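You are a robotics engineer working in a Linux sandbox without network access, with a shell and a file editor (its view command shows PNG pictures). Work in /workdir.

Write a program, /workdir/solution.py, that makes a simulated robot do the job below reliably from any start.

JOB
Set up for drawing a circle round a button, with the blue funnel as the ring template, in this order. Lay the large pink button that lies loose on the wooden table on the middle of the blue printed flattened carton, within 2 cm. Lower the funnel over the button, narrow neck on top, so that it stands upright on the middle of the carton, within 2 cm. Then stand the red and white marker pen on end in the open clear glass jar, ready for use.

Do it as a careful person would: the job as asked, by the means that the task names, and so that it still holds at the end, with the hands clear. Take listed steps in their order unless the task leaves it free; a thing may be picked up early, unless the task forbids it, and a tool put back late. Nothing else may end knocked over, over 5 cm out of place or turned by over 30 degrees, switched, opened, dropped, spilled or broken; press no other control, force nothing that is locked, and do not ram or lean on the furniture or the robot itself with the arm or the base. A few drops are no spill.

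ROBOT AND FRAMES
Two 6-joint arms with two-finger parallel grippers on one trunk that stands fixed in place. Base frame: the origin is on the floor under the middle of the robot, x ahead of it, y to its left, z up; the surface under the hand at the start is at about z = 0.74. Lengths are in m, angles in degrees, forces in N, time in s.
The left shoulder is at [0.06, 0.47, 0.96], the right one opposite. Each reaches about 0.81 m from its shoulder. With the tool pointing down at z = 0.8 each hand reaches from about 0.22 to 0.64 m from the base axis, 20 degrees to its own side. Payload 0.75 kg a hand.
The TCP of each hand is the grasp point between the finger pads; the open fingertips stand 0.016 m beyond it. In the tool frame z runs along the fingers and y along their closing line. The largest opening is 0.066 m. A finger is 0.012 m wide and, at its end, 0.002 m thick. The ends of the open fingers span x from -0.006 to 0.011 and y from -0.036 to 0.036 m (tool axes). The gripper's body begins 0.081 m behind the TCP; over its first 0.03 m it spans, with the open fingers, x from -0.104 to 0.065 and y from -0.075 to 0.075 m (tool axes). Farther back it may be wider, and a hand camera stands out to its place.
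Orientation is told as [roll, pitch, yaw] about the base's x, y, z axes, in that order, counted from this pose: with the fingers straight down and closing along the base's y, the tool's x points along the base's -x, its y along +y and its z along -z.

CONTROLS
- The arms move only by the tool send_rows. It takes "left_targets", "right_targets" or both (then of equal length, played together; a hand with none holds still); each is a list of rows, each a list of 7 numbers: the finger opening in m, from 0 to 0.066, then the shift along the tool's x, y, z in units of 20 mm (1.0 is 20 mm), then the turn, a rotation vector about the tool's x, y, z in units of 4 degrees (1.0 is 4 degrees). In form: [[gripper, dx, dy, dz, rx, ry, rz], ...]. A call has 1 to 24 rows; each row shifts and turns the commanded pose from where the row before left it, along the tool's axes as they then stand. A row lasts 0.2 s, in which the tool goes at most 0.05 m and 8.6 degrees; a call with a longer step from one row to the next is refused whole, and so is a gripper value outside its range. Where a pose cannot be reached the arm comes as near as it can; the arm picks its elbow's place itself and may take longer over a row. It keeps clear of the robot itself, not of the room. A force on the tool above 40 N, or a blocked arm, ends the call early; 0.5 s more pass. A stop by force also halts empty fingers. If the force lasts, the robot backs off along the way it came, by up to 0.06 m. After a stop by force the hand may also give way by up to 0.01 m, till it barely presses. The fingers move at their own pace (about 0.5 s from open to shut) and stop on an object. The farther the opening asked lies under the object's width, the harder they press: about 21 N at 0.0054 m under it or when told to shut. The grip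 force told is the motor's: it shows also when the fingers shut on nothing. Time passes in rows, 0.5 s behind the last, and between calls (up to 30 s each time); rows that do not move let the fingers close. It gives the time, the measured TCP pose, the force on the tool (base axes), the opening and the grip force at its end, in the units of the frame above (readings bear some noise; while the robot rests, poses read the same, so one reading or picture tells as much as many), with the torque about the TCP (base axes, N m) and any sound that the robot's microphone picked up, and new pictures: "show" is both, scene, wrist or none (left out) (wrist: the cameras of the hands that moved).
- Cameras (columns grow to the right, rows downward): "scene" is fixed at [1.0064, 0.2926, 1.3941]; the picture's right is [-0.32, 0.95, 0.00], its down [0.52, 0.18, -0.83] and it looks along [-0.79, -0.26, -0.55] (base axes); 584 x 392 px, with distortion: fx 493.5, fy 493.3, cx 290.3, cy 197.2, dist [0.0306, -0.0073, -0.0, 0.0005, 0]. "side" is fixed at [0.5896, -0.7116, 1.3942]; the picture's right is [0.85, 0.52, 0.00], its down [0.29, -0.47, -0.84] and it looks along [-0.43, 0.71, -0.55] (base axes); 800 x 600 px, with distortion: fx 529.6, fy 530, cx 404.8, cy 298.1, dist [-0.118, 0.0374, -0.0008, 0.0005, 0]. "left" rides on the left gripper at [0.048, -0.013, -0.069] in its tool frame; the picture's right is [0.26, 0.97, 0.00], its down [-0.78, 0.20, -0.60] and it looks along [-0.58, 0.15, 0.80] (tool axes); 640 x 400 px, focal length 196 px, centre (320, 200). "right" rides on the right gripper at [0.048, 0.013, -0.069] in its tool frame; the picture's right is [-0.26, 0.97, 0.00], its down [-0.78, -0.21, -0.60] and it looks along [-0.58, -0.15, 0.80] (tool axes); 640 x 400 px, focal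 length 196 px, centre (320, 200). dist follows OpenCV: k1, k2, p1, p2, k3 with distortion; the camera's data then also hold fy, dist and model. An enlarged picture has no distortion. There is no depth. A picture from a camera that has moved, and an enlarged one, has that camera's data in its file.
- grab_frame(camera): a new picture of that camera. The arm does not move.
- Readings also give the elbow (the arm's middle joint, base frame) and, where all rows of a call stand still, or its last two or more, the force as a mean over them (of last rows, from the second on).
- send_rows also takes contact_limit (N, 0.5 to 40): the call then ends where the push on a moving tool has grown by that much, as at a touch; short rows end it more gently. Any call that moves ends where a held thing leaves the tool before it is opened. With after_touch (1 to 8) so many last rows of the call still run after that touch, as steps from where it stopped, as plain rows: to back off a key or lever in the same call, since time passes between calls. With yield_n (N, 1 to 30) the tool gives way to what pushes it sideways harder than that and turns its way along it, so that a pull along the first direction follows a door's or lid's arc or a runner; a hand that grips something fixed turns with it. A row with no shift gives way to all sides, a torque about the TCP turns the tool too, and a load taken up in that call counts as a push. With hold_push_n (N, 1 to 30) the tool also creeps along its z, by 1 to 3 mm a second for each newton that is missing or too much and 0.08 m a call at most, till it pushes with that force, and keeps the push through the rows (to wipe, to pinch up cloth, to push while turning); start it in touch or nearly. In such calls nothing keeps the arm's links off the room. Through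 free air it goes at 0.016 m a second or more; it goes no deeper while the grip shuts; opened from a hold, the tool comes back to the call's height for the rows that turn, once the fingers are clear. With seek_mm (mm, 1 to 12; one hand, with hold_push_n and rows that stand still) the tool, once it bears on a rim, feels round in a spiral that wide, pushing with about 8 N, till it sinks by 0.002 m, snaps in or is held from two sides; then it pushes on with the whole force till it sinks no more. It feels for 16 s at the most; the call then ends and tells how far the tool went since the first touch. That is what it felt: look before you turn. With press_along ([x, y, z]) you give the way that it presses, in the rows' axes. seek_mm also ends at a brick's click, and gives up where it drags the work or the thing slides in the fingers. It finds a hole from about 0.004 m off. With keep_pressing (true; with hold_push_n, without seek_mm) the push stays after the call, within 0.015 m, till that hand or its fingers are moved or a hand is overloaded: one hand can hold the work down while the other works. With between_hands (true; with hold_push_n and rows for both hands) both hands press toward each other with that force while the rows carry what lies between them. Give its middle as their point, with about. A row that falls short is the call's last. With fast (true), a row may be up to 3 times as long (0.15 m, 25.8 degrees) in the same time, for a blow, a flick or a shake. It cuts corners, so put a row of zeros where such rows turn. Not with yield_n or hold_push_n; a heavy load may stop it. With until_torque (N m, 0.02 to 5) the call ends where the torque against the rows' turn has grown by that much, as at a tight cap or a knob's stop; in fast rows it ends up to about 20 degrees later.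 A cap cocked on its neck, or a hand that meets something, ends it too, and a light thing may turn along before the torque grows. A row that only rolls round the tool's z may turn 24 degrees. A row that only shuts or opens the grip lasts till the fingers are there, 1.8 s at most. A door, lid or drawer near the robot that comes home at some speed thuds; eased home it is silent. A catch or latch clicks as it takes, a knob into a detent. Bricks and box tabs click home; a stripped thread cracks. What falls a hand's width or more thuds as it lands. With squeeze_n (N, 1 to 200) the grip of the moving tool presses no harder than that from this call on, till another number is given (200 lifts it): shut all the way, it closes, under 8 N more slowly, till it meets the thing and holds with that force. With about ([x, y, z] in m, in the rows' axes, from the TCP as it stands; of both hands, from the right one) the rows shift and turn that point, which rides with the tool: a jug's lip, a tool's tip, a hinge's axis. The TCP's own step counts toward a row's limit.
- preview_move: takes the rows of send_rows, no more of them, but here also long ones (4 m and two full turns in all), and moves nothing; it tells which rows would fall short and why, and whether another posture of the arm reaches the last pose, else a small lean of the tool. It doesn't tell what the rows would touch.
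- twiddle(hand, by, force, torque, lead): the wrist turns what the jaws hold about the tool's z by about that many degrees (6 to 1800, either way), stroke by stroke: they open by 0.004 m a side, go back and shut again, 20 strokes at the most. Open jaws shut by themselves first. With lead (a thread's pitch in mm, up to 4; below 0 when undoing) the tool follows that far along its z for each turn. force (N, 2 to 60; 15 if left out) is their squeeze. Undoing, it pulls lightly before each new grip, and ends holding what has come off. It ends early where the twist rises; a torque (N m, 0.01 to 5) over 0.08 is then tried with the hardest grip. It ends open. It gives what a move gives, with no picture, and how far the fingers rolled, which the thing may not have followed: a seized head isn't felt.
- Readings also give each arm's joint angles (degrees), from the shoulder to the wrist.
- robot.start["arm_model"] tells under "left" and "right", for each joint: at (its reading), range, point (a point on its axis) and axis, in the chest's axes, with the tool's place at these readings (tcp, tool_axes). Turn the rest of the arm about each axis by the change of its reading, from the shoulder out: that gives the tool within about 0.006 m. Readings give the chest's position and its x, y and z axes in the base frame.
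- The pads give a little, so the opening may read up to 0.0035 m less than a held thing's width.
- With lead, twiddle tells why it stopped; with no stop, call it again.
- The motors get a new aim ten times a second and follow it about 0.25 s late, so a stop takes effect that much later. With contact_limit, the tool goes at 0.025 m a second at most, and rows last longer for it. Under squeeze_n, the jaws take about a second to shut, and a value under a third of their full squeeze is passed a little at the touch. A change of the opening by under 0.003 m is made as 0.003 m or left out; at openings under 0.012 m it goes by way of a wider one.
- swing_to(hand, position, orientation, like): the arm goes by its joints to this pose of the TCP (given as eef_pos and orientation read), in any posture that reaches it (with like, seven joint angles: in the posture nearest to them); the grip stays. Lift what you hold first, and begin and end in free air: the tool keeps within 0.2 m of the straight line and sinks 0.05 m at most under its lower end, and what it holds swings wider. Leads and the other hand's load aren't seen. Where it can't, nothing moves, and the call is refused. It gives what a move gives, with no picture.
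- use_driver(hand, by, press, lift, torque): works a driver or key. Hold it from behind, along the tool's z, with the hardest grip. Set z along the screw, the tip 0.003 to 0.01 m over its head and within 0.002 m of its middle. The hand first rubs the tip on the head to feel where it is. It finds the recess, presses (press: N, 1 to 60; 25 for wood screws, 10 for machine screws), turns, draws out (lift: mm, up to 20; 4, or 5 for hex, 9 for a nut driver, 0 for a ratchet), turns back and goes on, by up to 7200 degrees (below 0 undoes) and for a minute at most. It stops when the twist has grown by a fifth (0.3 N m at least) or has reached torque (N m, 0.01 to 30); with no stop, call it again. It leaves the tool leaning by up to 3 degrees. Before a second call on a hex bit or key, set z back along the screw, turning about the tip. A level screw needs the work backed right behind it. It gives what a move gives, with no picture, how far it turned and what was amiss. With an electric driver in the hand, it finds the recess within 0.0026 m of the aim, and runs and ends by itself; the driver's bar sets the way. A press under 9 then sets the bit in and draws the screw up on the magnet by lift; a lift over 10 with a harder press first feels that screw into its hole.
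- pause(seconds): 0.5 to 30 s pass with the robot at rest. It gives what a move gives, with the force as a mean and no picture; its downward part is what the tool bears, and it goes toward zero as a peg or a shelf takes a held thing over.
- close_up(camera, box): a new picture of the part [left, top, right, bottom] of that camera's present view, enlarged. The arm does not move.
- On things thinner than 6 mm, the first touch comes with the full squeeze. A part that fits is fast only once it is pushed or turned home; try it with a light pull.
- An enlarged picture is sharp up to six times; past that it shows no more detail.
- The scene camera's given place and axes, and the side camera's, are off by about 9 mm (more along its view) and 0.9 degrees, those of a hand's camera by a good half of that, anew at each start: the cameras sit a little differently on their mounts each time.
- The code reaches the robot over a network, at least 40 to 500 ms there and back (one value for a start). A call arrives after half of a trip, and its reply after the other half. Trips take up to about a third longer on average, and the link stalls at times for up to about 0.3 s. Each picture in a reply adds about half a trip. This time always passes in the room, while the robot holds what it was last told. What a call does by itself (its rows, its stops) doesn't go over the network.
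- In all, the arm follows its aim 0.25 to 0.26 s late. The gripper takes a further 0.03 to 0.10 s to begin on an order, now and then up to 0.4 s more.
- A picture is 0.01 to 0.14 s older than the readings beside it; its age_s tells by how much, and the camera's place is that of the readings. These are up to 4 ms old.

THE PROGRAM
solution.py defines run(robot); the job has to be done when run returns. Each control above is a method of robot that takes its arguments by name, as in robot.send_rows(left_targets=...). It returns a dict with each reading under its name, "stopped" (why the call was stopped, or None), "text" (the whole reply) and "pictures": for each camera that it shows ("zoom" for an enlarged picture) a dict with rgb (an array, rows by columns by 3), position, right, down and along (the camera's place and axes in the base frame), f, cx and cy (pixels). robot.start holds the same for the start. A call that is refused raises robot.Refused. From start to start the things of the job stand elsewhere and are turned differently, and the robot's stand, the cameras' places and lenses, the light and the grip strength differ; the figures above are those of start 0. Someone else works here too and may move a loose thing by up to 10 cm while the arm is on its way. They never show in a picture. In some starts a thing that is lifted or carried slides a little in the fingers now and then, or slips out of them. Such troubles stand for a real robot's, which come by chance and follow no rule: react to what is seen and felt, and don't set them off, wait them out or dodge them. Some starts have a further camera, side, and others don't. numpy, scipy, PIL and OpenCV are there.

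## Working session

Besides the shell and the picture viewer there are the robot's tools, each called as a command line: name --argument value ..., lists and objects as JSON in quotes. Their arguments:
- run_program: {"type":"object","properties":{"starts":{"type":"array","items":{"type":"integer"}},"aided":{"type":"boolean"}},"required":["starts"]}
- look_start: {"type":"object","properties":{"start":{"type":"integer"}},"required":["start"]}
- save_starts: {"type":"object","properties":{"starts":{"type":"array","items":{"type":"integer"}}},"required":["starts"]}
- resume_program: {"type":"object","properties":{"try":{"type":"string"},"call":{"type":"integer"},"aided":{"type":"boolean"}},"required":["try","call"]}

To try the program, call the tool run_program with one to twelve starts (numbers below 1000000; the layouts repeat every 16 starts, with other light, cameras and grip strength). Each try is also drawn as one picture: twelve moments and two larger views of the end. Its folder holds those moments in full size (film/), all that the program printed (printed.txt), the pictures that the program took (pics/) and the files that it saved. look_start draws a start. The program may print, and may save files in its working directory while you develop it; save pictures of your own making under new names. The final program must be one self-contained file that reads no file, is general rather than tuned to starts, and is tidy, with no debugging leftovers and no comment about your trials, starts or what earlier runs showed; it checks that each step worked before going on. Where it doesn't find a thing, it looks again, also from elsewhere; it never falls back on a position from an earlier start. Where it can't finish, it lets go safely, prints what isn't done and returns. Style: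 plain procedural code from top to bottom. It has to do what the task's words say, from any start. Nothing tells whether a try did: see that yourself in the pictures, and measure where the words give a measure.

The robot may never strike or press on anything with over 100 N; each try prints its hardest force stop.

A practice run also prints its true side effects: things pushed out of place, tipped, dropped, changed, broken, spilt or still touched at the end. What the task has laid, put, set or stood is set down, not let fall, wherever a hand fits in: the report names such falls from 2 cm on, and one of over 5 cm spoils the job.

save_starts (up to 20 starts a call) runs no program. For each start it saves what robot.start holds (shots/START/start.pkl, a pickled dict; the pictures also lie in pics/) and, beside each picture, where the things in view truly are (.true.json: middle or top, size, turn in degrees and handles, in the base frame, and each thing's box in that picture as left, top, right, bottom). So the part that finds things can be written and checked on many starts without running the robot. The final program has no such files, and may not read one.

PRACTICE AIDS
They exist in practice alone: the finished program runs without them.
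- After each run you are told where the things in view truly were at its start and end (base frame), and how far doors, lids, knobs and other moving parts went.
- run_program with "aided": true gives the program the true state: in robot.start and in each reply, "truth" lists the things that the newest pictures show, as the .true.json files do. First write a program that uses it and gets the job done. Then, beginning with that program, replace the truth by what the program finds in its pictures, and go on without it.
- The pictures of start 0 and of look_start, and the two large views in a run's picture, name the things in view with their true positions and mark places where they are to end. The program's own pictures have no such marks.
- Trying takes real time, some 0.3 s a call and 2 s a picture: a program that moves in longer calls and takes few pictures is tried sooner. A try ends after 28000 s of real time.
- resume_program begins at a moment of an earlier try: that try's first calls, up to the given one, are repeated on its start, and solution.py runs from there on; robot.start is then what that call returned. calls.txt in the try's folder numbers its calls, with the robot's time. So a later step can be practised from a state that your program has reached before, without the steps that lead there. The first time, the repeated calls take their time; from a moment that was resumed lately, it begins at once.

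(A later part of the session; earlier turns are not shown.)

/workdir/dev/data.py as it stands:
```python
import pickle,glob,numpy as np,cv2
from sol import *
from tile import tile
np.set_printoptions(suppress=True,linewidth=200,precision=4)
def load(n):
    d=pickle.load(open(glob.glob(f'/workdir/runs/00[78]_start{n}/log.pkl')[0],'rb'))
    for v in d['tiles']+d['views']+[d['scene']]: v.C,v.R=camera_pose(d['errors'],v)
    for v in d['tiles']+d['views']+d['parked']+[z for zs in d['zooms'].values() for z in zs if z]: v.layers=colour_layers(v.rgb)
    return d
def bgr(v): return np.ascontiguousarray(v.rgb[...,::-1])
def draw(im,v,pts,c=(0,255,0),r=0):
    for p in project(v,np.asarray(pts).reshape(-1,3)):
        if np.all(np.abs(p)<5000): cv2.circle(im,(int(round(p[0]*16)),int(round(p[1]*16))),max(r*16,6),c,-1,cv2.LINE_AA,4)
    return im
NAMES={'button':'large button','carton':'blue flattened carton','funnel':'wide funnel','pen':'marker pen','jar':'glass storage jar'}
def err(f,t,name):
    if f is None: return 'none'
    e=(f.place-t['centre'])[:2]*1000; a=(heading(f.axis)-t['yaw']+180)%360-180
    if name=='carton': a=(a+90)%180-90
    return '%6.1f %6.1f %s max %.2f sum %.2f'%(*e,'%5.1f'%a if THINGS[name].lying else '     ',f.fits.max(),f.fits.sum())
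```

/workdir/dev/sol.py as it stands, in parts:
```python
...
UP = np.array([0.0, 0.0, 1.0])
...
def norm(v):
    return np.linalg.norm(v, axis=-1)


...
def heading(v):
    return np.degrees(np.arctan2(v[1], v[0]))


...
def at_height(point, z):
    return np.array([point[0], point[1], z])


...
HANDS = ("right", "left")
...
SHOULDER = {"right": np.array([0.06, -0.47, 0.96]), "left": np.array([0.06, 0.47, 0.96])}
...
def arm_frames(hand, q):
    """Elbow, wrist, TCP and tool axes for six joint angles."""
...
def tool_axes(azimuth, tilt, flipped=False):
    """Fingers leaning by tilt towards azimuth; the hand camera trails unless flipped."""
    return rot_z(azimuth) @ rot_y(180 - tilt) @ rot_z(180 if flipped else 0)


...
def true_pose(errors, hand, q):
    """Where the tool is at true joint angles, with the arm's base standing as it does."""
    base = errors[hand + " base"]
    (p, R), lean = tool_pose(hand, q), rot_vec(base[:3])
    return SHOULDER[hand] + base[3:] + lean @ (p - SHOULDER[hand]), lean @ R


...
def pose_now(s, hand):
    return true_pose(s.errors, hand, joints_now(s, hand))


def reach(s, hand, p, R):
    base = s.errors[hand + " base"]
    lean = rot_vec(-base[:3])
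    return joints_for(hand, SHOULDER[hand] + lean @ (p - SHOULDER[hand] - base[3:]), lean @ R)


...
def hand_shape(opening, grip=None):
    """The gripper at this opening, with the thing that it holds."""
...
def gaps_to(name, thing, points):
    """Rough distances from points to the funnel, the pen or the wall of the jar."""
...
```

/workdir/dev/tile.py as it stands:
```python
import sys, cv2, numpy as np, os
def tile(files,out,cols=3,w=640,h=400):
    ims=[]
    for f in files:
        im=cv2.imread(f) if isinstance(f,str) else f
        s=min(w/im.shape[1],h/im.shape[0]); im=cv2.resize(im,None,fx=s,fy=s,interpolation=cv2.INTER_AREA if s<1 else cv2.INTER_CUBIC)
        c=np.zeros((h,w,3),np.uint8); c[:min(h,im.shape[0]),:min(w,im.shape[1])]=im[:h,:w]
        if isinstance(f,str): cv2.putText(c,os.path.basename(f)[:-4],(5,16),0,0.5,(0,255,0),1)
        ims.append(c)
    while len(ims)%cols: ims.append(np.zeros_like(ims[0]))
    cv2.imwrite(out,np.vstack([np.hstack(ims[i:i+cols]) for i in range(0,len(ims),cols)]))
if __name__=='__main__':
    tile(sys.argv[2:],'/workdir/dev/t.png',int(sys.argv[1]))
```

```bash
cd /workdir; cat dev/src/40_motion.py dev/src/45_clear.py
```

```text
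# ---------------------------------------------------------------- moving the arms

OPEN = 0.066
PARKED = np.array([55.0, -44.0, 121.0, 0.0, 80.0, 0.0])


def joints_now(s, hand):
    return read_joints(s.reply, hand) + s.errors[hand + " joints"]


def pose_now(s, hand):
    return true_pose(s.errors, hand, joints_now(s, hand))


def reach(s, hand, p, R):
    base = s.errors[hand + " base"]
    lean = rot_vec(-base[:3])
    return joints_for(hand, SHOULDER[hand] + lean @ (p - SHOULDER[hand] - base[3:]), lean @ R)


def friction_band(hand, q):
    """How far each joint's command leads its reading while the joint rises and while it falls."""
    out = norm((tool_pose(hand, q)[0] - SHOULDER[hand])[:2])
    return (np.array([0.15, 0.85 - 0.9 * out, 0.3, 0.25, 0.35, 0.15]),
            np.array([-0.15, min(0.4 - 3.6 * out, -0.3), -0.5, -0.25, -0.35, -0.15]))


def follow(s, hand, path, step=0.03, rest=1, came_from=None):
    """Run through a list of joint angles, leading each joint by its friction.

    With came_from, the goal of the move before, only half of that move's error is made up, so
    that the joints do not hunt to and fro.
    """
    q, offset = joints_now(s, hand), s.errors[hand + " joints"]
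    last = q if came_from is None else came_from
    aim, rows = tool_pose(hand, (q + last) / 2 - offset + s.lead[hand]), []
    for goal in path:
        needed = np.where(goal > last, *friction_band(hand, goal))
        s.lead[hand] += (needed - s.lead[hand]) * 0.9 * np.clip(np.abs(goal - last) / 0.15 - 0.5, 0, 1)
        p, R = tool_pose(hand, goal - offset + s.lead[hand])
        shift, turn = p - aim[0], turn_of(aim[1].T @ R)
        count = int(max(norm(shift) / step, norm(turn) / min(8, 250 * step))) + 1
        for k in range(count):
            axes = aim[1] @ rot_vec(turn * k / count)
            rows.append([s.opening[hand], *(axes.T @ shift / count / 0.02), *(turn / count / 4)])
        aim, last = (p, R), goal
    rows += [[s.opening[hand], 0, 0, 0, 0, 0, 0]] * rest
    for first in range(0, len(rows), 24):
        s.reply = s.robot.send_rows(**{hand + "_targets": np.round(rows[first:first + 24], 5).tolist()})
        if s.reply["stopped"]:
            s.lead[hand] = np.zeros(6)
            raise Trouble(s.reply["stopped"])


def joint_line(a, b, step=4.0):
    return list(np.linspace(a, b, int(np.abs(b - a).max() / step) + 2)[1:])


# ---------------------------------------------------------------- keeping clear
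# Shapes are rows of x, y, z and a radius, in tool axes.

CLUTTER_AREA, CLUTTER_STEP = (0.33, 0.9, -0.7, 0.8), 0.01


def finger_points(z, across):
    """Points of a shut finger's inner and outer face at these depths, so many across."""
    x = np.linspace(np.interp(z, (-0.055, 0.016), (-0.027, -0.002)),
                    np.interp(z, (-0.052, -0.037, 0.016), (0.028, 0.019, 0.008)), across)
    faces = (np.interp(z, (-0.058, 0.016), (0.008, 0)), np.interp(z, (-0.045, -0.02, 0.016), (0.028, 0.019, 0.002)))
    return [np.stack(np.broadcast_arrays(x, y, z), -1).reshape(-1, 3) for y in faces]


def block(start, end, half_width):
    """Points that fill the gripper's width along a line of (x, z)."""
    spine = np.linspace(start, end, int(norm(np.subtract(end, start)) / 0.02) + 2)
    return [(x, y, z) for x, z in spine for y in np.linspace(-half_width, half_width, int(half_width / 0.012) + 2)]


def with_radius(points, radius):
    return np.column_stack([points, np.full(len(points), radius)])


FINGER = np.vstack(finger_points(np.linspace(0.016, -0.072, 23), 2))
PAD = finger_points(np.linspace(0.016, -0.01, 53), 41)[0] * (1, 0, 1)
BODY = np.vstack([
    with_radius(block((-0.018, -0.073), (0.018, -0.073), 0.076) + block((-0.036, -0.098), (0.03, -0.098), 0.076)
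                + block((0.04, -0.071), (0.065, -0.071), 0.03) + block((0.065, -0.094), (0.03, -0.11), 0.03)
                + block((-0.101, -0.094), (-0.045, -0.118), 0.024) + block((-0.115, -0.119), (-0.074, -0.138), 0.024),
                0.007),
    with_radius(np.linspace((0, 0, -0.12), (0, 0, -WRIST_TO_TCP), 5), 0.042)])


def hand_shape(opening, grip=None):
    """The gripper at this opening, with the thing that it holds."""
    finger = FINGER + (0, opening / 2, 0)
    parts = [with_radius(finger, 0), with_radius(finger * (1, -1, 1), 0), BODY]
    if grip and grip.name == "pen":
        along = np.linspace(-1, 1, 10) * (PEN_LENGTH / 2 - PEN_RADIUS)
        parts.append(with_radius(grip.place + np.outer(along, grip.axis), PEN_RADIUS))
    if grip and grip.name == "funnel":
        spokes = Rotation.from_rotvec(np.outer(range(0, 360, 15), grip.axis), degrees=True).apply((0, 1, 0))
        parts.append(with_radius(grip.place + FUNNEL_RADIUS * spokes, 0))
    return np.vstack(parts)


def gaps_to(name, thing, points):
    """Rough distances from points to the funnel, the pen or the wall of the jar."""
    offsets = points - thing.place
    out, up = norm(offsets[..., :2]), offsets[..., 2]
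    if name == "jar":
        return np.maximum(np.abs(out - JAR_RADIUS + 0.002) - 0.002, up - JAR_HEIGHT)
    if name == "funnel":
        return np.minimum(np.maximum(out - NECK_RADIUS, up - FUNNEL_HEIGHT),
                          np.maximum(out - FUNNEL_RADIUS, (out + up - FUNNEL_HEIGHT) * 0.7))
    along = np.clip(offsets @ thing.axis, -PEN_LENGTH / 2, PEN_LENGTH / 2)
    return norm(offsets - along[..., None] * thing.axis) - PEN_RADIUS


def map_clutter(s, views):
    """How high other things may stand at each spot: up to where some view sees wood behind them."""
    spots = grid(CLUTTER_AREA, CLUTTER_STEP, TABLE)
    cells = spots + np.arange(0.005, 0.2, 0.02)[:, None, None, None] * UP
    clear = np.max([sample(view.layers["wood"], project(view, cells)) for view in views], 0) > 0.9
    known = ground(s, spots, 0.02) > TABLE
    for name, radius in (("button", 0.025), ("funnel", 0.09), ("pen", 0.085)):
        known |= norm((spots - s.things[name].place)[..., :2]) < radius
    heights = np.where(known, 0, 0.02 * np.sum(np.cumsum(clear, 0) == 0, 0)).astype(np.float32)
    s.clutter = cv2.dilate(cv2.medianBlur(heights, 3), np.ones((3, 3), np.uint8))


def clutter_height(s, points):
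    return sample(s.clutter, (points[..., 1::-1] - CLUTTER_AREA[2::-2]) / CLUTTER_STEP)


def clearance(s, hand, q, shape, spare=None):
    """Least height of the hand over the ground, and least distance to all else but one thing."""
    p, R = true_pose(s.errors, hand, q)
    points = np.vstack([p + shape[:, :3] @ R.T, np.linspace(*arm_frames(hand, q)[:2], 8)])
    radii = np.append(shape[:, 3], np.full(8, 0.04))
    gaps = [gaps_to(name, thing, points) for name, thing in s.things.items()
            if name in ("funnel", "pen", "jar") and name != spare]
    gaps.append(np.maximum(points[:, 0] - 0.175, points[:, 2] - 0.83))
    for side in HANDS:
        out = norm((points - SHOULDER[side])[:, :2])
        gaps += [np.maximum(out - 0.1, points[:, 2] - 0.88), np.maximum(out - 0.06, points[:, 2] - 1.0)]
        if side != hand:
            p_other, R_other = pose_now(s, side)
            gaps.append(norm(points - p_other + 0.1 * R_other[:, 2]) - 0.135)
    floor = np.maximum(ground(s, points, 0.003), TABLE + clutter_height(s, points))
    return np.min(points[:, 2] - floor - radii), np.min(np.min(gaps, 0) - radii)


def vertical_line(s, hand, p, R, rise):
    """Joint angles from a pose straight up by rise, as far as the arm follows."""
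    path = []
    for z in np.linspace(0, rise, int(abs(rise) / 0.01) + 2):
        q = reach(s, hand, p + UP * z, R)
        if q is None or (path and np.abs(q - path[-1]).max() > 20):
            break
        path.append(q)
    return path


def route(s, hand, goal, shape):
    """The lowest way to a posture that keeps clear: straight up, across, and straight down."""
    start = joints_now(s, hand)
    up, down = ([q] + vertical_line(s, hand, *true_pose(s.errors, hand, q), 0.25)[1:] for q in (start, goal))
    tops = [(a, b) for a in range(0, len(up), 3) for b in range(0, len(down), 3)]
    for margin in (0.024, 0.012, 0.004):
        for via in ([], [PARKED]):
            for a, b in sorted(tops, key=sum):
                corners = [up[a], *via, down[b]]
                across = [q for leg in zip(corners, corners[1:]) for q in joint_line(*leg, 3.0)]
                if all(min(clearance(s, hand, q, shape)) > margin for q in [up[a]] + across):
                    return up[1:a + 1] + across + down[:b][::-1]
    return None
```

```bash
cd /workdir; cat dev/src/50_plan.py
```

```text
# ---------------------------------------------------------------- choosing grasps and placings

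HOVER = 0.05
JAR_HOVER = JAR_HEIGHT - JAR_FLOOR + 0.035
ON_THE_MIDDLE = 0.012
# Heights of the lowest fingertip corner and of the contact over the thing's ground; widths as read when held.
GRASPS = {
    "button": SimpleNamespace(tips=(0.0,), contact=0.002, opening=0.038, squeeze=200, widths=(0.014, 0.024)),
    "funnel": SimpleNamespace(tips=(0.052,), contact=0.056, opening=OPEN, squeeze=14, widths=(0.045, 0.06)),
    "pen": SimpleNamespace(tips=(0.001, 0.005), contact=0.009, opening=0.038, squeeze=200, widths=(0.012, 0.023)),
}
PEN_RELEASE = 0.029


def is_on_middle(s, name):
    return name in s.things and norm((s.things[name].place - s.things["carton"].place)[:2]) < ON_THE_MIDDLE


def rate(s, hand, p, R, hover, shape, cost, spare=None):
    """A pose as a plan, with a cost for tight spots and awkward postures; None if it won't do."""
    low, high = reach(s, hand, p, R), reach(s, hand, p + UP * hover, R)
    if low is None or high is None or np.abs(high - low).max() > 60:
        return None
    height, room = clearance(s, hand, low, shape, spare)
    if height < -0.001 or room < (0.001 if hover == JAR_HOVER else 0.004):
        return None
    slack = np.min([low - JOINT_MIN, high - JOINT_MIN, JOINT_MAX - low, JOINT_MAX - high])
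    cost += 0.015 / (0.003 + min(room, 0.04)) + 6 / (3 + min(slack, 25)) + np.abs(high - joints_now(s, hand)).sum() / 250
    return SimpleNamespace(hand=hand, p=p, R=R, hover=hover, above=high, cost=cost)


def by_cost(plans):
    return sorted((plan for plan in plans if plan), key=lambda plan: plan.cost)


def grasp_plans(s, name, at_an_end):
    """Ways to grip a thing, cheapest first.

    To go into the jar the pen is gripped aslant at an end. To be moved aside it may also be gripped
    elsewhere, and from beside its axis with wider fingers where the hand lacks room.
    """
    thing, grasp = s.things[name], GRASPS[name]
    if name != "pen":
        ways = [(0, 0, azimuth, tilt, tilt / 25) for azimuth in range(0, 360, 15) for tilt in range(0, 46, 5)]
    elif at_an_end:
        ways = [(end * (PEN_LENGTH / 2 - 0.013), 0, heading(-end * thing.axis), tilt, 0.5 * (end < 0))
                for end in (1, -1) for tilt in (50, 45, 40)]
    else:
        ways = [(along, aside, heading(end * thing.axis), tilt, tilt / 25 + 30 * abs(along) + 80 * abs(aside))
                for along in (0, -0.025, 0.025, -0.05, 0.05) for aside in (0, -0.01, 0.01, -0.018, 0.018)
                for end in (1, -1) for tilt in (0, 15, 30, 45)]
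    plans = []
    for (along, aside, azimuth, tilt, cost), tips, flipped in product(ways, grasp.tips, (False, True)):
        R, opening = tool_axes(azimuth, tilt, flipped), min(grasp.opening + 2 * abs(aside), OPEN)
        pad = PAD @ R.T
        lift = tips - pad[:, 2].min()
        contact = pad[np.abs(pad[:, 2] + lift - grasp.contact) < 0.0015].mean(0)
        p = at_height(thing.place + along * thing.axis - contact, ground(s, thing.place) + lift)
        cost += 0.5 * flipped + 250 * (tips - grasp.tips[0])
        for hand in HANDS:
            plan = rate(s, hand, p + aside * R[:, 1], R, HOVER, hand_shape(opening), cost, name)
            if plan:
                plan.grip = SimpleNamespace(name=name, hand=hand, place=R.T @ (thing.place - p), axis=R.T @ thing.axis)
                plan.opening = opening
                plans.append(plan)
    return by_cost(plans)


def turned_up(direction):
    """Tool orientations that bring a direction in tool axes upright."""
    upright = Rotation.align_vectors([UP], [direction])[0].as_matrix()
    return [rot_z(yaw) @ upright for yaw in range(0, 360, 10)]


def resting_plans(s, grip, spot):
    """Ways to set the held thing down on a spot as it lay before, cheapest first."""
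    up = grip.axis
    if grip.name == "pen":
        up = np.cross((0, 1, 0), grip.axis) * np.sign(grip.axis[0])
    place = at_height(spot, ground(s, spot) + THINGS[grip.name].height)
    shape = hand_shape(GRASPS[grip.name].opening, grip)
    plans = []
    for R in turned_up(up):
        p = place - R @ grip.place
        p[2] = max(p[2], ground(s, spot) - (PAD @ R[2]).min())
        plans.append(rate(s, grip.hand, p, R, HOVER, shape, 0))
    return by_cost(plans)


def goal_plans(s, grip):
    """Ways to bring the held thing to where the job wants it, cheapest first."""
    if grip.name == "funnel" and not is_on_middle(s, "button"):
        return []
    if grip.name != "pen":
        return resting_plans(s, grip, s.things["carton"].place)
    middle = s.things["jar"].place + UP * (JAR_FLOOR + PEN_LENGTH / 2)
    shape = hand_shape(PEN_RELEASE, grip)
    return by_cost(rate(s, grip.hand, middle + level(heading(R[:, 2])) * aside + UP * short - R @ grip.place, R,
                        JAR_HOVER, shape, 60 * aside + 200 * short)
                   for R in turned_up(grip.axis * np.sign(-grip.place @ grip.axis))
                   for aside, short in ((0.008, 0.002), (0.014, 0.003), (0.014, 0.007)))


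def direct_grasp(s, name):
    """The best grasp from which the same hand can bring the thing to its goal, or None."""
    others = SimpleNamespace(**{**vars(s), "things": {k: v for k, v in s.things.items() if k != name}})
    best, least = None, np.inf
    for plan in grasp_plans(s, name, True):
        if plan.cost + 0.5 > least:
            break
        placings = goal_plans(others, plan.grip)
        if placings and plan.cost + placings[0].cost < least:
            best, least = plan, plan.cost + placings[0].cost
    return best


def aside_plan(s, grip):
    """A way to set the held thing down on bare table, where possible so that a direct grasp follows."""
    radius = {"button": 0.05, "funnel": 0.085, "pen": 0.08}[grip.name]
    here, fallback = pose_now(s, grip.hand)[0], None
    for spot in sorted(grid((0.38, 0.56, -0.35, 0.46), 0.04, TABLE).reshape(-1, 3), key=lambda spot: norm(spot - here)):
        patch = spot + np.vstack([level(np.arange(0, 360, 20)) * radius * part for part in (0.3, 0.65, 1)])
        if np.any(ground(s, patch) + clutter_height(s, patch) > TABLE) or any(
                gaps_to(name, s.things[name], patch).min() < 0.015 for name in ("funnel", "pen", "jar") if name in s.things):
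            continue
        for plan in resting_plans(s, grip, spot)[:36 if grip.name == "pen" else 1]:
            fallback = fallback or plan
            laid = SimpleNamespace(place=plan.p + plan.R @ grip.place, axis=plan.R @ grip.axis)
            onward = direct_grasp(SimpleNamespace(**{**vars(s), "things": {**s.things, grip.name: laid}}), grip.name)
            if onward and onward.cost < 2.5:
                return plan
    return fallback
```

```bash
cd /workdir; cat dev/src/55_act.py dev/src/60_job.py
```

```text
# ---------------------------------------------------------------- picking and placing


def holds(s):
    """Whether the fingers still have the thing between them."""
    narrowest, widest = GRASPS[s.grip.name].widths
    return narrowest < s.reply[s.grip.hand + "_grip_width"] < widest


def set_fingers(s, hand, opening, **options):
    s.opening[hand] = opening
    s.reply = s.robot.send_rows(**{hand + "_targets": [[opening, 0, 0, 0, 0, 0, 0]] * 3}, **options)


def travel(s, hand, goal):
    if np.abs(goal - joints_now(s, hand)).max() < 0.5:
        return
    grip = s.grip if s.grip and s.grip.hand == hand else None
    path = route(s, hand, goal, hand_shape(GRASPS[grip.name].opening if grip else s.opening[hand], grip))
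    if path is None:
        raise Trouble(f"there is no clear way for the {hand} arm")
    follow(s, hand, path, step=0.02 if grip else 0.03, rest=2)
    if grip and not holds(s):
        raise Trouble(f"the {grip.name} slipped out")


def watch(s, hand, point):
    """Draw an idle hand back to where its camera looks at a point."""
    q = PARKED.copy()
    q[0] = MIRROR[hand] * heading(point - SHOULDER[hand])
    q[4] = np.degrees(np.arccos(unit(point - arm_frames(hand, q)[1])[2])) - q[1] - q[2]
    if np.abs(q - joints_now(s, hand)).max() > 8:
        travel(s, hand, q)


def look(s, point, radius):
    """Views of a ball round a point from all cameras, enlarged for those that are far from it."""
    views = [look_at(s, "scene", point, radius)]
    for hand in HANDS:
        view = anchor(s, hand)
        views.append(view if norm(point - view.C) < 0.15 + radius else look_at(s, hand, point, radius))
    return [view for view in views if view]


def look_again(s, names, views=()):
    """Bring the places of things up to date, looking closer where needed. Tells which were not seen."""
    unseen = []
    for name in names:
        place = s.things[name].place
        area = square(place, 0.2 if name == "pen" else 0.14)
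        if not notice(s, views, name, area) and not notice(s, look(s, place + UP * 0.03, 0.16), name, area):
            unseen.append(name)
    return unseen


def things_near(s, point):
    return [name for name, thing in s.things.items() if name != "button" and norm((thing.place - point)[:2]) < 0.3]


def approach(s, plan_of, check):
    """Hover over the planned pose and look again, until the plan agrees with what is seen."""
    plan = plan_of()
    for _ in range(6):
        if plan is None:
            raise Trouble("no arm can reach the place")
        watch(s, next(hand for hand in HANDS if hand != plan.hand), plan.p)
        if not s.grip:
            set_fingers(s, plan.hand, plan.opening)
        travel(s, plan.hand, plan.above)
        check(plan)
        before, plan = plan, plan_of()
        if plan and norm(plan.p - before.p) < 0.008 and norm(turn_of(plan.R.T @ before.R)) < 4:
            return plan
    raise Trouble("the place keeps changing")


def lower(s, plan, beyond):
    """Go down from hovering in short steps till the hand is held up. Tells how far above the pose it ends."""
    q = None
    for height in [*np.arange(plan.hover - 0.01, 0.035, -0.015)[:4], 0.03, 0.02, 0.012, 0.005] + [-beyond] * 3:
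        before, q = q, reach(s, plan.hand, plan.p + UP * height, plan.R)
        if q is None:
            raise Trouble("the way down is out of reach")
        follow(s, plan.hand, [q], step=0.004, rest=0, came_from=before)
        if s.grip and not holds(s):
            raise Trouble(f"the {s.grip.name} slipped out")
        left = pose_now(s, plan.hand)[0][2] - plan.p[2]
        if left < 0.002 - beyond or (before is not None and left - height > 0.009):
            break
    return left


def rise(s, hand, height):
    path = vertical_line(s, hand, *pose_now(s, hand), height)[1:]
    if path:
        follow(s, hand, path, step=0.01)


def pick_up(s, name):
    def plan_of():
        return direct_grasp(s, name) or next(iter(grasp_plans(s, name, False)), None)

    def check(plan):
        views = look(s, s.things[name].place + UP * 0.02, 0.18)
        if name in look_again(s, dict.fromkeys([name, *things_near(s, plan.p)]), views):
            raise Trouble(f"the {name} is not where it was")

    plan = approach(s, plan_of, check)
    if lower(s, plan, 0.0015 if name == "button" else 0) > 0.004:
        raise Trouble(f"the fingers met something on their way to the {name}")
    set_fingers(s, plan.hand, 0, squeeze_n=GRASPS[name].squeeze)
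    p, R = pose_now(s, plan.hand)
    thing = s.things.pop(name)
    place = R.T @ (thing.place - p)
    s.grip = plan.grip
    s.grip.place = np.array([place[0], 0, place[2]])
    if not holds(s):
        raise Trouble(f"the fingers missed the {name}")
    rise(s, plan.hand, HOVER)


def let_go(s, plan):
    """Lower the held thing till it rests, open the fingers and lift them off."""
    grip, into_jar = s.grip, plan.hover == JAR_HOVER
    if lower(s, plan, 0) > 0.014:
        raise Trouble(f"the {grip.name} met something on its way down")
    p, R = pose_now(s, grip.hand)
    set_fingers(s, grip.hand, PEN_RELEASE if into_jar else GRASPS[grip.name].opening)
    s.grip = None
    if not into_jar:
        s.things[grip.name] = SimpleNamespace(place=p + R @ grip.place, axis=R @ grip.axis)
    rise(s, grip.hand, HOVER)


def put_down(s):
    """Bring the held thing to its goal, or else to a spot from where it can be taken up better."""
    grip = s.grip

    def plan_of():
        return next(iter(goal_plans(s, grip)), None) or aside_plan(s, grip)

    def check(plan):
        target = "jar" if grip.name == "pen" else "carton"
        views = look(s, plan.p, 0.2)
        if target in look_again(s, dict.fromkeys([target, *things_near(s, plan.p)]), views):
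            raise Trouble(f"the {target} is not where it was")
        if grip.name == "pen":
            p, R = pose_now(s, grip.hand)
            pen = find_held_pen(s, look(s, p + R @ grip.place, 0.1))
            if pen is None:
                raise Trouble("the pen is not seen in the hand")
            grip.place, grip.axis = R.T @ (pen.place - p), R.T @ pen.axis

    let_go(s, approach(s, plan_of, check))


# ---------------------------------------------------------------- survey

MOST_ROUNDS = 14
SURVEY_POSTURES = np.array([
    [50, 40, 55, -35, 85, -150],
    [65, 15, 95, -40, 75, -35],
    [15, 5, 105, 25, 80, -10],
    [15, 40, 50, 35, 95, 105],
    [25, 35, 65, 35, 60, 160],
    [35, 42, 52, 0, 60, 0],
    [-6, -14, 96, 40, 90, -44],
], float)


def scene_tiles(s):
    """Enlarged pictures of those ninths of the scene camera's view that show the work area."""
    height, width = s.scene.rgb.shape[:2]
    cells = np.floor(project(s.scene, grid(WORK_AREA, 0.02, TABLE)).reshape(-1, 2) / (width / 3, height / 3))
    tiles = []
    for column, row in np.ndindex(3, 3):
        if np.sum(np.all(cells == (column, row), axis=1)) >= 20:
            box = (np.array([column, row] * 2) + (-0.04, -0.04, 1.04, 1.04)) / 3
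            tiles.append(enlarge(s, "scene", np.clip(box, 0, 1) * (width, height, width, height)))
    return tiles


def new_state(robot):
    s = SimpleNamespace(robot=robot, reply=robot.start, things={}, grip=None, pen_in_jar=False, clutter=None,
                        errors={name: np.zeros_like(spread) for name, spread in ERROR_SPREADS.items()},
                        lead={hand: np.zeros(6) for hand in HANDS}, opening={hand: OPEN for hand in HANDS})
    s.scene = new_view(s, "scene", robot.start["pictures"]["scene"])
    s.mounts = {}
    for hand in HANDS:
        view, (p, R) = new_view(s, hand, robot.start["pictures"][hand]), pose_now(s, hand)
        s.mounts[hand] = R.T @ (view.C - p), R.T @ view.R
    return s


def survey(s, take_view):
    """Views from both hands in their survey postures."""
    views = []
    for hand in HANDS:
        for q in SURVEY_POSTURES:
            follow(s, hand, joint_line(joints_now(s, hand), q), rest=2)
            views.append(take_view(s, hand))
        follow(s, hand, joint_line(joints_now(s, hand), PARKED))
    return views


def get_ready(s):
    """Calibrate cameras and arms, find the things and map what else stands about."""
    for hand in HANDS:
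        follow(s, hand, joint_line(joints_now(s, hand), PARKED))
    tiles, views = scene_tiles(s), survey(s, grab)
    make_map(s, tiles)
    matches = [match for match in (register(s, view, 3.0) for view in views) if match]
    if len(matches) < 0.7 * len(views) or adjust_errors(s, matches) > 0.002:
        raise Trouble("the cameras do not agree")
    for view in tiles + views + [s.scene]:
        view.C, view.R = camera_pose(s.errors, view)
    make_map(s, tiles)
    views += tiles + [anchor(s, hand) for hand in HANDS]
    for name in THINGS:
        if not notice(s, views, name, WORK_AREA):
            search(s, name)
    map_clutter(s, views)


def search(s, name):
    """Look for a thing all over the table, first from where the cameras are, then from elsewhere."""
    s.things.pop(name, None)
    for thorough in (False, True):
        views = scene_tiles(s) + (survey(s, anchor) if thorough else [anchor(s, hand) for hand in HANDS])
        found = find_resting(s, views, name, WORK_AREA)
        if found and notice(s, views + look(s, found.place + UP * 0.03, 0.13), name, square(found.place, 0.07)):
            return
    raise Trouble(f"the {name} is not to be seen")


def locate(s, names):
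    """Know afresh where these things are."""
    views = look(s, np.array([0.45, 0.05, TABLE]), 0.45)
    for name in names:
        if name not in s.things or look_again(s, [name], views):
            search(s, name)


def covers_button(things):
    return {"button", "funnel"} <= set(things) and norm(things["button"].place - things["funnel"].place) < FUNNEL_RADIUS


def next_thing(s):
    """Look the table over and tell which thing is to be moved next, or None if the job is done."""
    before = dict(s.things)
    locate(s, ["carton", "funnel", "jar"])
    if covers_button(before):
        s.things["button"].place += s.things["funnel"].place - before["funnel"].place
    if not covers_button(s.things):
        locate(s, ["button"])
    elif not s.pen_in_jar:
        look_again(s, ["button"])
    if "pen" not in s.things:
        middle = s.things["jar"].place + UP * PEN_LENGTH / 2
        for hand in HANDS:
            watch(s, hand, middle)
        s.pen_in_jar = pen_stands_in_jar(s, look(s, middle, 0.11))
    if not s.pen_in_jar:
        locate(s, ["pen"])
    if not is_on_middle(s, "button"):
        in_the_way = covers_button(s.things) or norm(s.things["funnel"].place - s.things["carton"].place) < 0.12
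        return "funnel" if in_the_way else "button"
    if not is_on_middle(s, "funnel"):
        return "funnel"
    return None if s.pen_in_jar else "pen"


def clear_hands(s):
    """Set down what is still held, and draw both hands back."""
    if s.grip and holds(s):
        plan = aside_plan(s, s.grip)
        travel(s, plan.hand, plan.above)
        let_go(s, plan)
    if s.grip:
        set_fingers(s, s.grip.hand, GRASPS[s.grip.name].opening)
        s.grip = None
    for hand in HANDS:
        travel(s, hand, PARKED)


def give_up(s):
    """Let go safely and tell what is not done."""
    try:
        clear_hands(s)
    except (Trouble, s.robot.Refused):
        if s.grip:
            hand, opening = s.grip.hand, GRASPS[s.grip.name].opening
            p, R = pose_now(s, hand)
            drop = clearance(s, hand, joints_now(s, hand), hand_shape(opening, s.grip))[0]
            with suppress(Trouble):
                follow(s, hand, vertical_line(s, hand, p, R, -drop), step=0.004)
            set_fingers(s, hand, opening)
            with suppress(Trouble):
                rise(s, hand, HOVER)
    steps = {"the button is not on the middle of the carton": is_on_middle(s, "button"),
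             "the funnel is not over the button": is_on_middle(s, "funnel") and covers_button(s.things),
             "the pen is not in the jar": s.pen_in_jar}
    print("Not done: " + ("; ".join(text for text, done in steps.items() if not done) or "the last check") + ".")


def run(robot):
    s = new_state(robot)
    for _ in range(MOST_ROUNDS):
        try:
            if s.clutter is None:
                get_ready(s)
            clear_hands(s)
            name = next_thing(s)
            if name is None:
                print("Done.")
                return
            pick_up(s, name)
            put_down(s)
        except (Trouble, robot.Refused) as trouble:
            print(f"Trying again: {trouble}")
    give_up(s)
```

```bash
cd /workdir/dev; cat sim.py; cat g4.py; cat build.py; cat ed.py; cat tests/job.py tests/rec.py
```

```text
"""kinematic dry run of the job logic with perfect perception"""
from data import *
import sol,copy,sys,time
F=pickle.load(open('fakes.pkl','rb'))
RAD={'button':.012,'funnel':.066,'jar':.041}
def outline(name,t):
    if name=='pen': return t.place+np.outer(np.linspace(-.067,.067,12),t.axis),.01
    if name=='carton': return np.array([t.place+a*t.axis+b*np.cross(UP,t.axis) for a in np.linspace(-.13,.13,14) for b in np.linspace(-.06,.06,7)]),.01
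    return t.place[None],RAD[name]
def shuffle(s,name,rng,edge):
    t=s.things[name]; p0=t.place.copy()
    for _ in range(200):
        t.place=p0+level(rng.uniform(0,360))*rng.uniform(.04,.1); a,r=outline(name,t)
        if a[:,0].min()-r<edge or sol.clutter_height(s,a).max()>0: continue
        if all(norm((a[:,None]-outline(k,o)[0])[...,:2]).min()>r+outline(k,o)[1]+.005 for k,o in s.things.items() if k!=name): return
    t.place=p0
def dry(n,moved=None,seed=0,verbose=False):
    s=copy.deepcopy(F[n]); rng=np.random.default_rng(seed)
    edge=min(outline(k,t)[0][:,0].min()-outline(k,t)[1] for k,t in s.things.items())
    if moved: shuffle(s,moved,rng,edge)
    s.pen_in_jar=False; s.opening={h:OPEN for h in HANDS}; s.lead={}; W=SimpleNamespace(things=copy.deepcopy(s.things),injar=False); log=[]
    start=copy.deepcopy(s.things)
    def follow(s,h,path,**k):
        if s.grip and s.grip.hand==h:
            for q in path:
                p,R=sol.true_pose(s.errors,h,q); c=p+R@s.grip.place
                st=log[-1]; st['top']=max(st['top'],c[2]-.74); st['x']=min(st['x'],c[0]); st['n']+=1
        s.reply[h+'_joint angles']=np.insert(path[-1],2,0)
    def set_fingers(s,h,o,**k):
        s.opening[h]=o
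        if o==0: log.append(dict(name=cur[0],hand=h,top=0,x=9,n=0))
        elif s.grip:
            p,R=sol.pose_now(s,h); t=SimpleNamespace(place=p+R@s.grip.place,axis=R@s.grip.axis)
            if s.grip.name=='pen' and abs(t.axis[2])>.9: W.injar=True; W.things.pop('pen'); log[-1]['cap']=t.axis[2]>0
            else: W.things[s.grip.name]=t
    def notice(s,v,name,area):
        if name not in W.things: return False
        s.things[name]=copy.deepcopy(W.things[name]); return True
    def held(s,v):
        p,R=sol.pose_now(s,s.grip.hand); return SimpleNamespace(place=p+R@s.grip.place,axis=R@s.grip.axis)
    cur=[None]; msgs=[]
    def nxt(s): cur[0]=NEXT(s); return cur[0]
    sol.follow=follow; sol.set_fingers=set_fingers; sol.notice=notice; sol.look=lambda *a:[]; sol.holds=lambda s:True; sol.find_held_pen=held
    sol.pen_stands_in_jar=lambda s,v:W.injar; sol.new_state=lambda r:s; sol.next_thing=nxt; sol.search=lambda s,n:notice(s,0,n,0); sol.print=msgs.append; sol.MOST_ROUNDS=8
    s.robot=SimpleNamespace(Refused=KeyboardInterrupt)
    t0=time.time(); sol.run(s.robot)
    ok=msgs==['Done.']
    return ok,'%2d %-6s %3d %s %.0fs '%(n%16,moved or '',seed,'ok  ' if ok else 'FAIL',time.time()-t0)+' '.join('%s%s(top %.0f x %.0f n %d)%s'%(l['name'][0],l['hand'][0].upper(),l['top']*100,l['x']*100,l['n'],{True:'cap',False:'plug',None:''}[l.get('cap')]) for l in log)+('' if ok else ' edge %.2f '%edge+str(list(dict.fromkeys(msgs)))+' '+' '.join('%s %.3f %.3f'%(k,*t.place[:2]) for k,t in start.items())+' hd %.0f'%heading(start['pen'].axis))
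NEXT=sol.next_thing
if __name__=='__main__':
    from multiprocessing import Pool
    jobs=[(n,None,0) for n in range(16,32)] if len(sys.argv)<2 else [(n,m,k*100+n) for k in range(int(sys.argv[2])) for m in sys.argv[1].split(',') for n in range(16,32)]
    with Pool(2) as P:
        R=P.starmap(dry,jobs,1)
    for ok,t in R:
        if len(sys.argv)<2 or not ok or t.count('top')>4: print(t)
    print(sum(ok for ok,t in R),'of',len(R))
from data import *
from g2 import desc
import sol,collections
F=pickle.load(open('fakes.pkl','rb'))
for s in F.values(): s.errors={k:np.zeros_like(v) for k,v in ERROR_SPREADS.items()}
pickle.dump(F,open('fakes.pkl','wb'))
s=F[17]
for k,t in s.things.items(): print(k,t.place,heading(t.axis))
for k in ('button','funnel'): s.things[k].place=s.things['carton'].place.copy()
print([desc(s,p) for p in grasp_plans(s,'pen',False)])
print([desc(s,p) for p in grasp_plans(s,'pen',True)])
th=s.things['pen']; shape=hand_shape(.038)
for along in (0,-.025,.025,-.05,.05):
  for end in (1,-1):
    for tilt in (0,15,30,45):
      for fl in (0,1):
        R=tool_axes(heading(end*th.axis),tilt,fl); p=at_height(th.place+th.axis*along,.757)
        o=''
        for h in HANDS:
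            q=reach(s,h,p,R)
            o+=' | '+('-' if q is None else '%s %s'%(q.round(),np.round(np.array(clearance(s,h,q,shape,'pen'))*1000)))
        if o!=' | - | -' and along in(0,.05,-.05): print(along,end,tilt,fl,o)
import sys,glob
src=''.join(open(f).read() for f in sorted(glob.glob('/workdir/dev/src/*.py')))
open('/workdir/dev/sol.py','w').write(src)
if len(sys.argv)>1 and sys.argv[1]!='final':
    src+=open('/workdir/dev/tests/rec.py').read()+open(f'/workdir/dev/tests/{sys.argv[1]}.py').read()
if len(sys.argv)>1: open('/workdir/solution.py','w').write(src)
def sub(f,a,b):
    f='/workdir/dev/'+(f if '/' in f else 'src/'+f)
    t=open(f).read(); assert t.count(a)==1,(f,t.count(a),a); open(f,'w').write(t.replace(a,b))
def fn(f,name,new):
    import re
    f='/workdir/dev/src/'+f; t=open(f).read()
    m=re.search(r'^def '+name+r'\(.*?(?=\n\n\n|\n?\Z)',t,re.S|re.M); assert m,name
    if new: open(f,'w').write(t[:m.start()]+new.strip('\n')+t[m.end():])
    else: open(f,'w').write(t[:m.start()-3]+t[m.end():])
NAMES={'button':'large button','carton':'blue flattened carton','funnel':'wide funnel','pen':'marker pen','jar':'glass storage jar'}
DEV=SimpleNamespace(rec=None,last={},dump=[])
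def _t(s): return '%4.0f #%d'%(s.reply['t'],len(DEV.rec.log)-1)
def _wrap(name,after=None,before=None):
    f=globals()[name]
    def g(*a,**k):
        if before: before(*a,**k)
        r=f(*a,**k)
        if after: after(r,*a,**k)
        return r
    globals()[name]=g
def _desc(p): return '%s p %s az %.0f tilt %.0f flip %d cost %.1f'%(p.hand,p.p,heading(p.R[:,2]),np.degrees(np.arccos(min(1,-p.R[2,2]))),p.R[2,0]>1e-6,p.cost)
def _notice_b(s,views,name,area): DEV.last['before']=s.things.get(name)
def _notice(r,s,views,name,area):
    f=DEV.last['found']; b=DEV.last['before']
    moved=norm(f.place-b.place)*1000 if f and b else -1
    if views and (not r or moved>4 or moved<0 or f.fits.max()<THINGS[name].sure*1.15):
        print(_t(s),'  notice',name,r,f and f.place,'hd %.0f'%heading(f.axis) if f else '','moved %.1f'%moved,f and np.round(f.fits if len(views)<5 else f.fits.max(),2))
def _found(r,*a): DEV.last['found']=r
_wrap('find_resting',_found); _wrap('notice',_notice,_notice_b)
def _follow(r,s,hand,path,**k):
    if DEV.last.get('plan'):
        P=DEV.last['plan']; p,R=pose_now(s,hand); e=(p-P.p)*1000; g=true_pose(s.errors,hand,path[-1])[0]
        DEV.last['trace'].append('%.0f:(%.1f %.1f %.1f|%.0f)'%((g[2]-P.p[2])*1000,e[0],e[1],(p-g)[2]*1000,s.reply[hand+'_ft_force'][2]))
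_wrap('follow',_follow)
def _lower_b(s,plan,beyond): DEV.last['plan']=plan; DEV.last['trace']=[]; print(_t(s),'lower',_desc(plan))
def _lower(r,s,plan,beyond): DEV.last['plan']=None; print('      ',' '.join(DEV.last['trace'][-4:]),'left %.1f'%(r*1000))
_wrap('lower',_lower,_lower_b)
_wrap('set_fingers',lambda r,s,h,o,**k: (o==0 or s.grip) and print(_t(s),'  fingers',o,s.reply[h+'_grip_width'],s.reply[h+'_grip_force'],pose_now(s,h)[0]))
_wrap('next_thing',lambda r,s: print(_t(s),'NEXT',r,' '.join('%s %.1f'%(n,1000*norm((s.things[n].place-s.things['carton'].place)[:2])) for n in ('button','funnel'))))
_wrap('adjust_errors',lambda r,s,m: print('misfit %.4f matches %d'%(r,len(m)),*[s.errors[h+' joints'].round(1) for h in HANDS]))
def _anchor(r,s,h):
    q=joints_now(s,h); (p,R),(p0,R0)=true_pose(s.errors,h,q),true_pose(s.calibrated,h,q)
    if p[2]<1.07 and (norm(p-p0)>.0025 or norm(p-p0)==0): print(_t(s),'  anchor',h,'z %.2f'%p[2],((p-p0)*1000).round(1),turn_of(R@R0.T).round(2))
_wrap('anchor',_anchor)
def _held(r,s,views):
    p,R=pose_now(s,s.grip.hand)
    print(_t(s),'  held pen',r and (R.T@(r.place-p)-s.grip.place)*1000,r and 'turn %.1f'%np.degrees(np.arcsin(np.cross(s.grip.axis,R.T@r.axis)[1])),r and np.round(r.fits,2))
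_wrap('find_held_pen',_held)
def _bf(r,views,name,poses_of,guesses,step):
    if guesses.shape[1]==4: print('   in jar',r.place,'axis',r.axis,r.fits.round(2))
_wrap('best_fit',_bf)
def _route(r,s,hand,goal,shape):
    if s.grip and s.grip.hand==hand and r:
        low=[clearance(s,hand,q,shape) for q in r]; print(_t(s),'  carry',len(r),'top %.0f'%(1000*max(a for a,b in low)),'room %.0f'%(1000*min(b for a,b in low)))
_wrap('route',_route)
_wrap('aside_plan',lambda r,s,g: print(_t(s),'  ASIDE',r and _desc(r)))
_wrap('search',before=lambda s,n: print(_t(s),'  SEARCH',n))
_run=run
def run(robot):
    DEV.rec=Rec(robot)
    try: _run(DEV.rec)
    finally: pickle.dump([(n,k,{a:b for a,b in r.items() if a!='pictures'}) for n,k,r in DEV.rec.log],open('log.pkl','wb'))


# ======== DEV RECORDER
import pickle, time, traceback
class Rec:
    def __init__(self, robot):
        self.r=robot; self.start=robot.start; self.Refused=robot.Refused; self.log=[('start',{},robot.start)]
    def __getattr__(self, name):
        def call(**kw):
            out=getattr(self.r,name)(**kw); self.log.append((name,kw,{k:v for k,v in out.items() if k!='text'})); return out
        return call
np.set_printoptions(suppress=True,linewidth=200,precision=4)
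```

```bash
cd /workdir/dev; export OMP_NUM_THREADS=1; python3 build.py; cat > g5.py <<'E'
from data import *
import sol
F=pickle.load(open('fakes.pkl','rb'))
s=F[17]
for k,t in s.things.items(): print(k,t.place,heading(t.axis))
for k in ('button','funnel'): s.things[k].place=s.things['carton'].place.copy()
def why(s,hand,q,shape,spare):
    p, R = true_pose(s.errors, hand, q)
    points = np.vstack([p + shape[:, :3] @ R.T, np.linspace(*arm_frames(hand, q)[:2], 8)])
    radii = np.append(shape[:, 3], np.full(8, 0.04))
    G={n:gaps_to(n,t,points) for n,t in s.things.items() if n in('funnel','pen','jar') and n!=spare}
    G['plate']=np.maximum(points[:, 0] - 0.175, points[:, 2] - 0.83)
    for side in HANDS:
        out = norm((points - SHOULDER[side])[:, :2])
        G['b'+side[0]]=np.minimum(np.maximum(out - 0.1, points[:, 2] - 0.88), np.maximum(out - 0.06, points[:, 2] - 1.0))
        if side != hand:
            p_other, R_other = pose_now(s, side)
            G['other']=norm(points - p_other + 0.1 * R_other[:, 2]) - 0.135
    o=''
    for k,g in G.items():
        g=g-radii; i=g.argmin()
        if g[i]<.01: o+=' %s %.0f %s'%(k,g[i]*1000,(shape[i,:3]*1000).round() if i<len(shape) else 'arm')
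    return o
th=s.things['pen']; shape=hand_shape(.038)
for along in (0,-.05,.05):
  for end in (1,-1):
    for tilt in (0,15,30,45):
      for fl in (0,1):
        R=tool_axes(heading(end*th.axis),tilt,fl); p=at_height(th.place+th.axis*along,.757)
        for h in HANDS:
            q=reach(s,h,p,R)
            if q is not None: print(along,end,tilt,fl,h,q.round(),why(s,h,q,shape,'pen'), reach(s,h,p+UP*.05,R) is not None)
E
python3 g5.py
```

```text
carton [0.3275 0.0127 0.744 ] 34.322375612163746
button [ 0.5965 -0.1315  0.74  ] 0.0
funnel [ 0.268  -0.2607  0.74  ] 0.0
pen [0.2655 0.2362 0.749 ] 116.35221058411877
jar [0.3719 0.2414 0.74  ] 0.0
0 1 0 0 left [ 49.  21. 129.  -0.  29. 165.]  jar -7 [ 14. -76. -98.] plate 7 [-18.  76. -73.] True
0 1 0 1 left [ 49.  21. 129.  -0.  29. -15.]  jar -4 [-18.  76. -73.] plate 7 [ 18. -76. -73.] True
0 1 15 1 left [ 51.  28. 118.  -4.  49. -10.]  jar -8 [ 14.  76. -98.] True
0 1 30 1 left [ 52.  36. 106.  -6.  67.  -7.]  jar -4 [-36.  76. -98.] True
0 1 45 1 left [53. 45. 94. -7. 85. -7.]  funnel -3 [-115.  -24. -119.] jar -7 [ -3.  76. -98.] True
0 -1 0 0 left [ 49.  21. 129.   0.  29. -15.]  jar -4 [-18.  76. -73.] plate 7 [ 18. -76. -73.] True
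0 -1 0 1 left [ 49.  21. 129.   0.  29. 165.]  jar -7 [ 14. -76. -98.] plate 7 [-18.  76. -73.] True
0 -1 30 0 left [  42.   19.  149.  146.   20. -167.]  plate -10 [ 30. -76. -98.] False
0 -1 30 1 left [ 42.  19. 149. 146.  20.  13.]  plate -13 [-36.  76. -98.] False
-0.05 1 0 0 left [ 51.  26. 118.  -0.  35. 167.]  jar -7 [-36. -76. -98.] True
-0.05 1 0 1 left [ 51.  26. 118.  -0.  35. -13.]  jar -6 [-19.  76. -98.] True
-0.05 1 15 1 left [ 52.  33. 106.  -4.  55.  -9.]  jar -5 [ -3.  76. -98.] True
-0.05 1 30 1 left [54. 42. 93. -5. 75. -7.]  funnel -8 [-115.  -24. -119.] jar -8 [ 30.  76. -98.] True
-0.05 1 45 1 left [54. 52. 79. -7. 93. -7.]  funnel -32 [-115.  -24. -119.] jar 4 [ 18.  76. -73.] True
-0.05 -1 0 0 left [ 51.  26. 118.   0.  35. -13.]  jar -6 [-19.  76. -98.] True
-0.05 -1 0 1 left [ 51.  26. 118.   0.  35. 167.]  jar -7 [-36. -76. -98.] True
-0.05 -1 45 1 left [ 43.  28. 146. 157.  40.   3.]  jar -9 [ 18. -76. -73.] plate -4 [-36.  76. -98.] True
0.05 1 0 0 left [ 46.  16. 140.  -0.  24. 162.]  plate -7 [-18.  76. -73.] True
0.05 1 0 1 left [ 46.  16. 140.  -0.  24. -18.]  plate -7 [ 18. -76. -73.] True
0.05 1 15 1 left [ 49.  23. 129.  -6.  43. -10.]  jar -8 [-36.  76. -98.] plate -5 [ 18. -76. -73.] True
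0.05 1 30 1 left [ 51.  31. 118.  -7.  61.  -8.]  jar -5 [-19.  76. -98.] plate 2 [ 18. -76. -73.] True
0.05 1 45 1 left [ 52.  40. 107.  -8.  77.  -6.]  jar -8 [ 14.  76. -98.] True
0.05 -1 0 0 left [ 46.  16. 140.   0.  24. -18.]  plate -7 [ 18. -76. -73.] True
0.05 -1 0 1 left [ 46.  16. 140.   0.  24. 162.]  plate -7 [-18.  76. -73.] True
0.05 -1 30 1 left [ 36.  17. 158. 147.  26.   5.]  plate -31 [-115.   24. -119.] bl 1 [-115.   24. -119.] False
```

```bash
cd /workdir; ls runs/013_start33 runs/013_start33/film shots/1 shots/1/pics; cat runs/013_start33/printed.txt | tail -30
```

```text
runs/013_start33:
calls.txt
film
film.png
log.pkl
pics
printed.txt
solution.py

runs/013_start33/film:
00_0s.png
01_23s.png
02_47s.png
03_75s.png
04_93s.png
05_119s.png
06_159s.png
07_190s.png
08_226s.png
09_266s.png
10_331s.png
11_381s.png

shots/1:
pics
start.pkl

shots/1/pics:
000_left.json
000_left.png
000_left.true.json
000_right.json
000_right.png
000_right.true.json
000_scene.json
000_scene.png
000_scene.true.json
000_side.json
000_side.png
000_side.true.json
 318 #216 NEXT pen button 0.9 funnel 2.5
Trying again: no arm can reach the place
 318 #225   notice button False None  moved -1.0 None
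 318 #229 NEXT pen button 0.5 funnel 2.0
Trying again: no arm can reach the place
 318 #238   notice button False None  moved -1.0 None
 318 #242 NEXT pen button 0.5 funnel 2.0
Trying again: no arm can reach the place
 318 #251   notice button False None  moved -1.0 None
 318 #255 NEXT pen button 0.3 funnel 1.9
Trying again: no arm can reach the place
 318 #264   notice button False None  moved -1.0 None
 318 #268 NEXT pen button 0.9 funnel 2.4
Trying again: no arm can reach the place
 318 #277   notice button False None  moved -1.0 None
 318 #281 NEXT pen button 0.7 funnel 2.2
Trying again: no arm can reach the place
 318 #290   notice button False None  moved -1.0 None
 318 #294 NEXT pen button 0.7 funnel 2.2
Trying again: no arm can reach the place
 318 #303   notice button False None  moved -1.0 None
 318 #307 NEXT pen button 0.4 funnel 1.9
Trying again: no arm can reach the place
 318 #316   notice button False None  moved -1.0 None
 318 #320 NEXT pen button 0.7 funnel 2.2
Trying again: no arm can reach the place
 318 #329   notice button False None  moved -1.0 None
 318 #333 NEXT pen button 0.6 funnel 2.2
Trying again: no arm can reach the place
Not done: the pen is not in the jar.
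```

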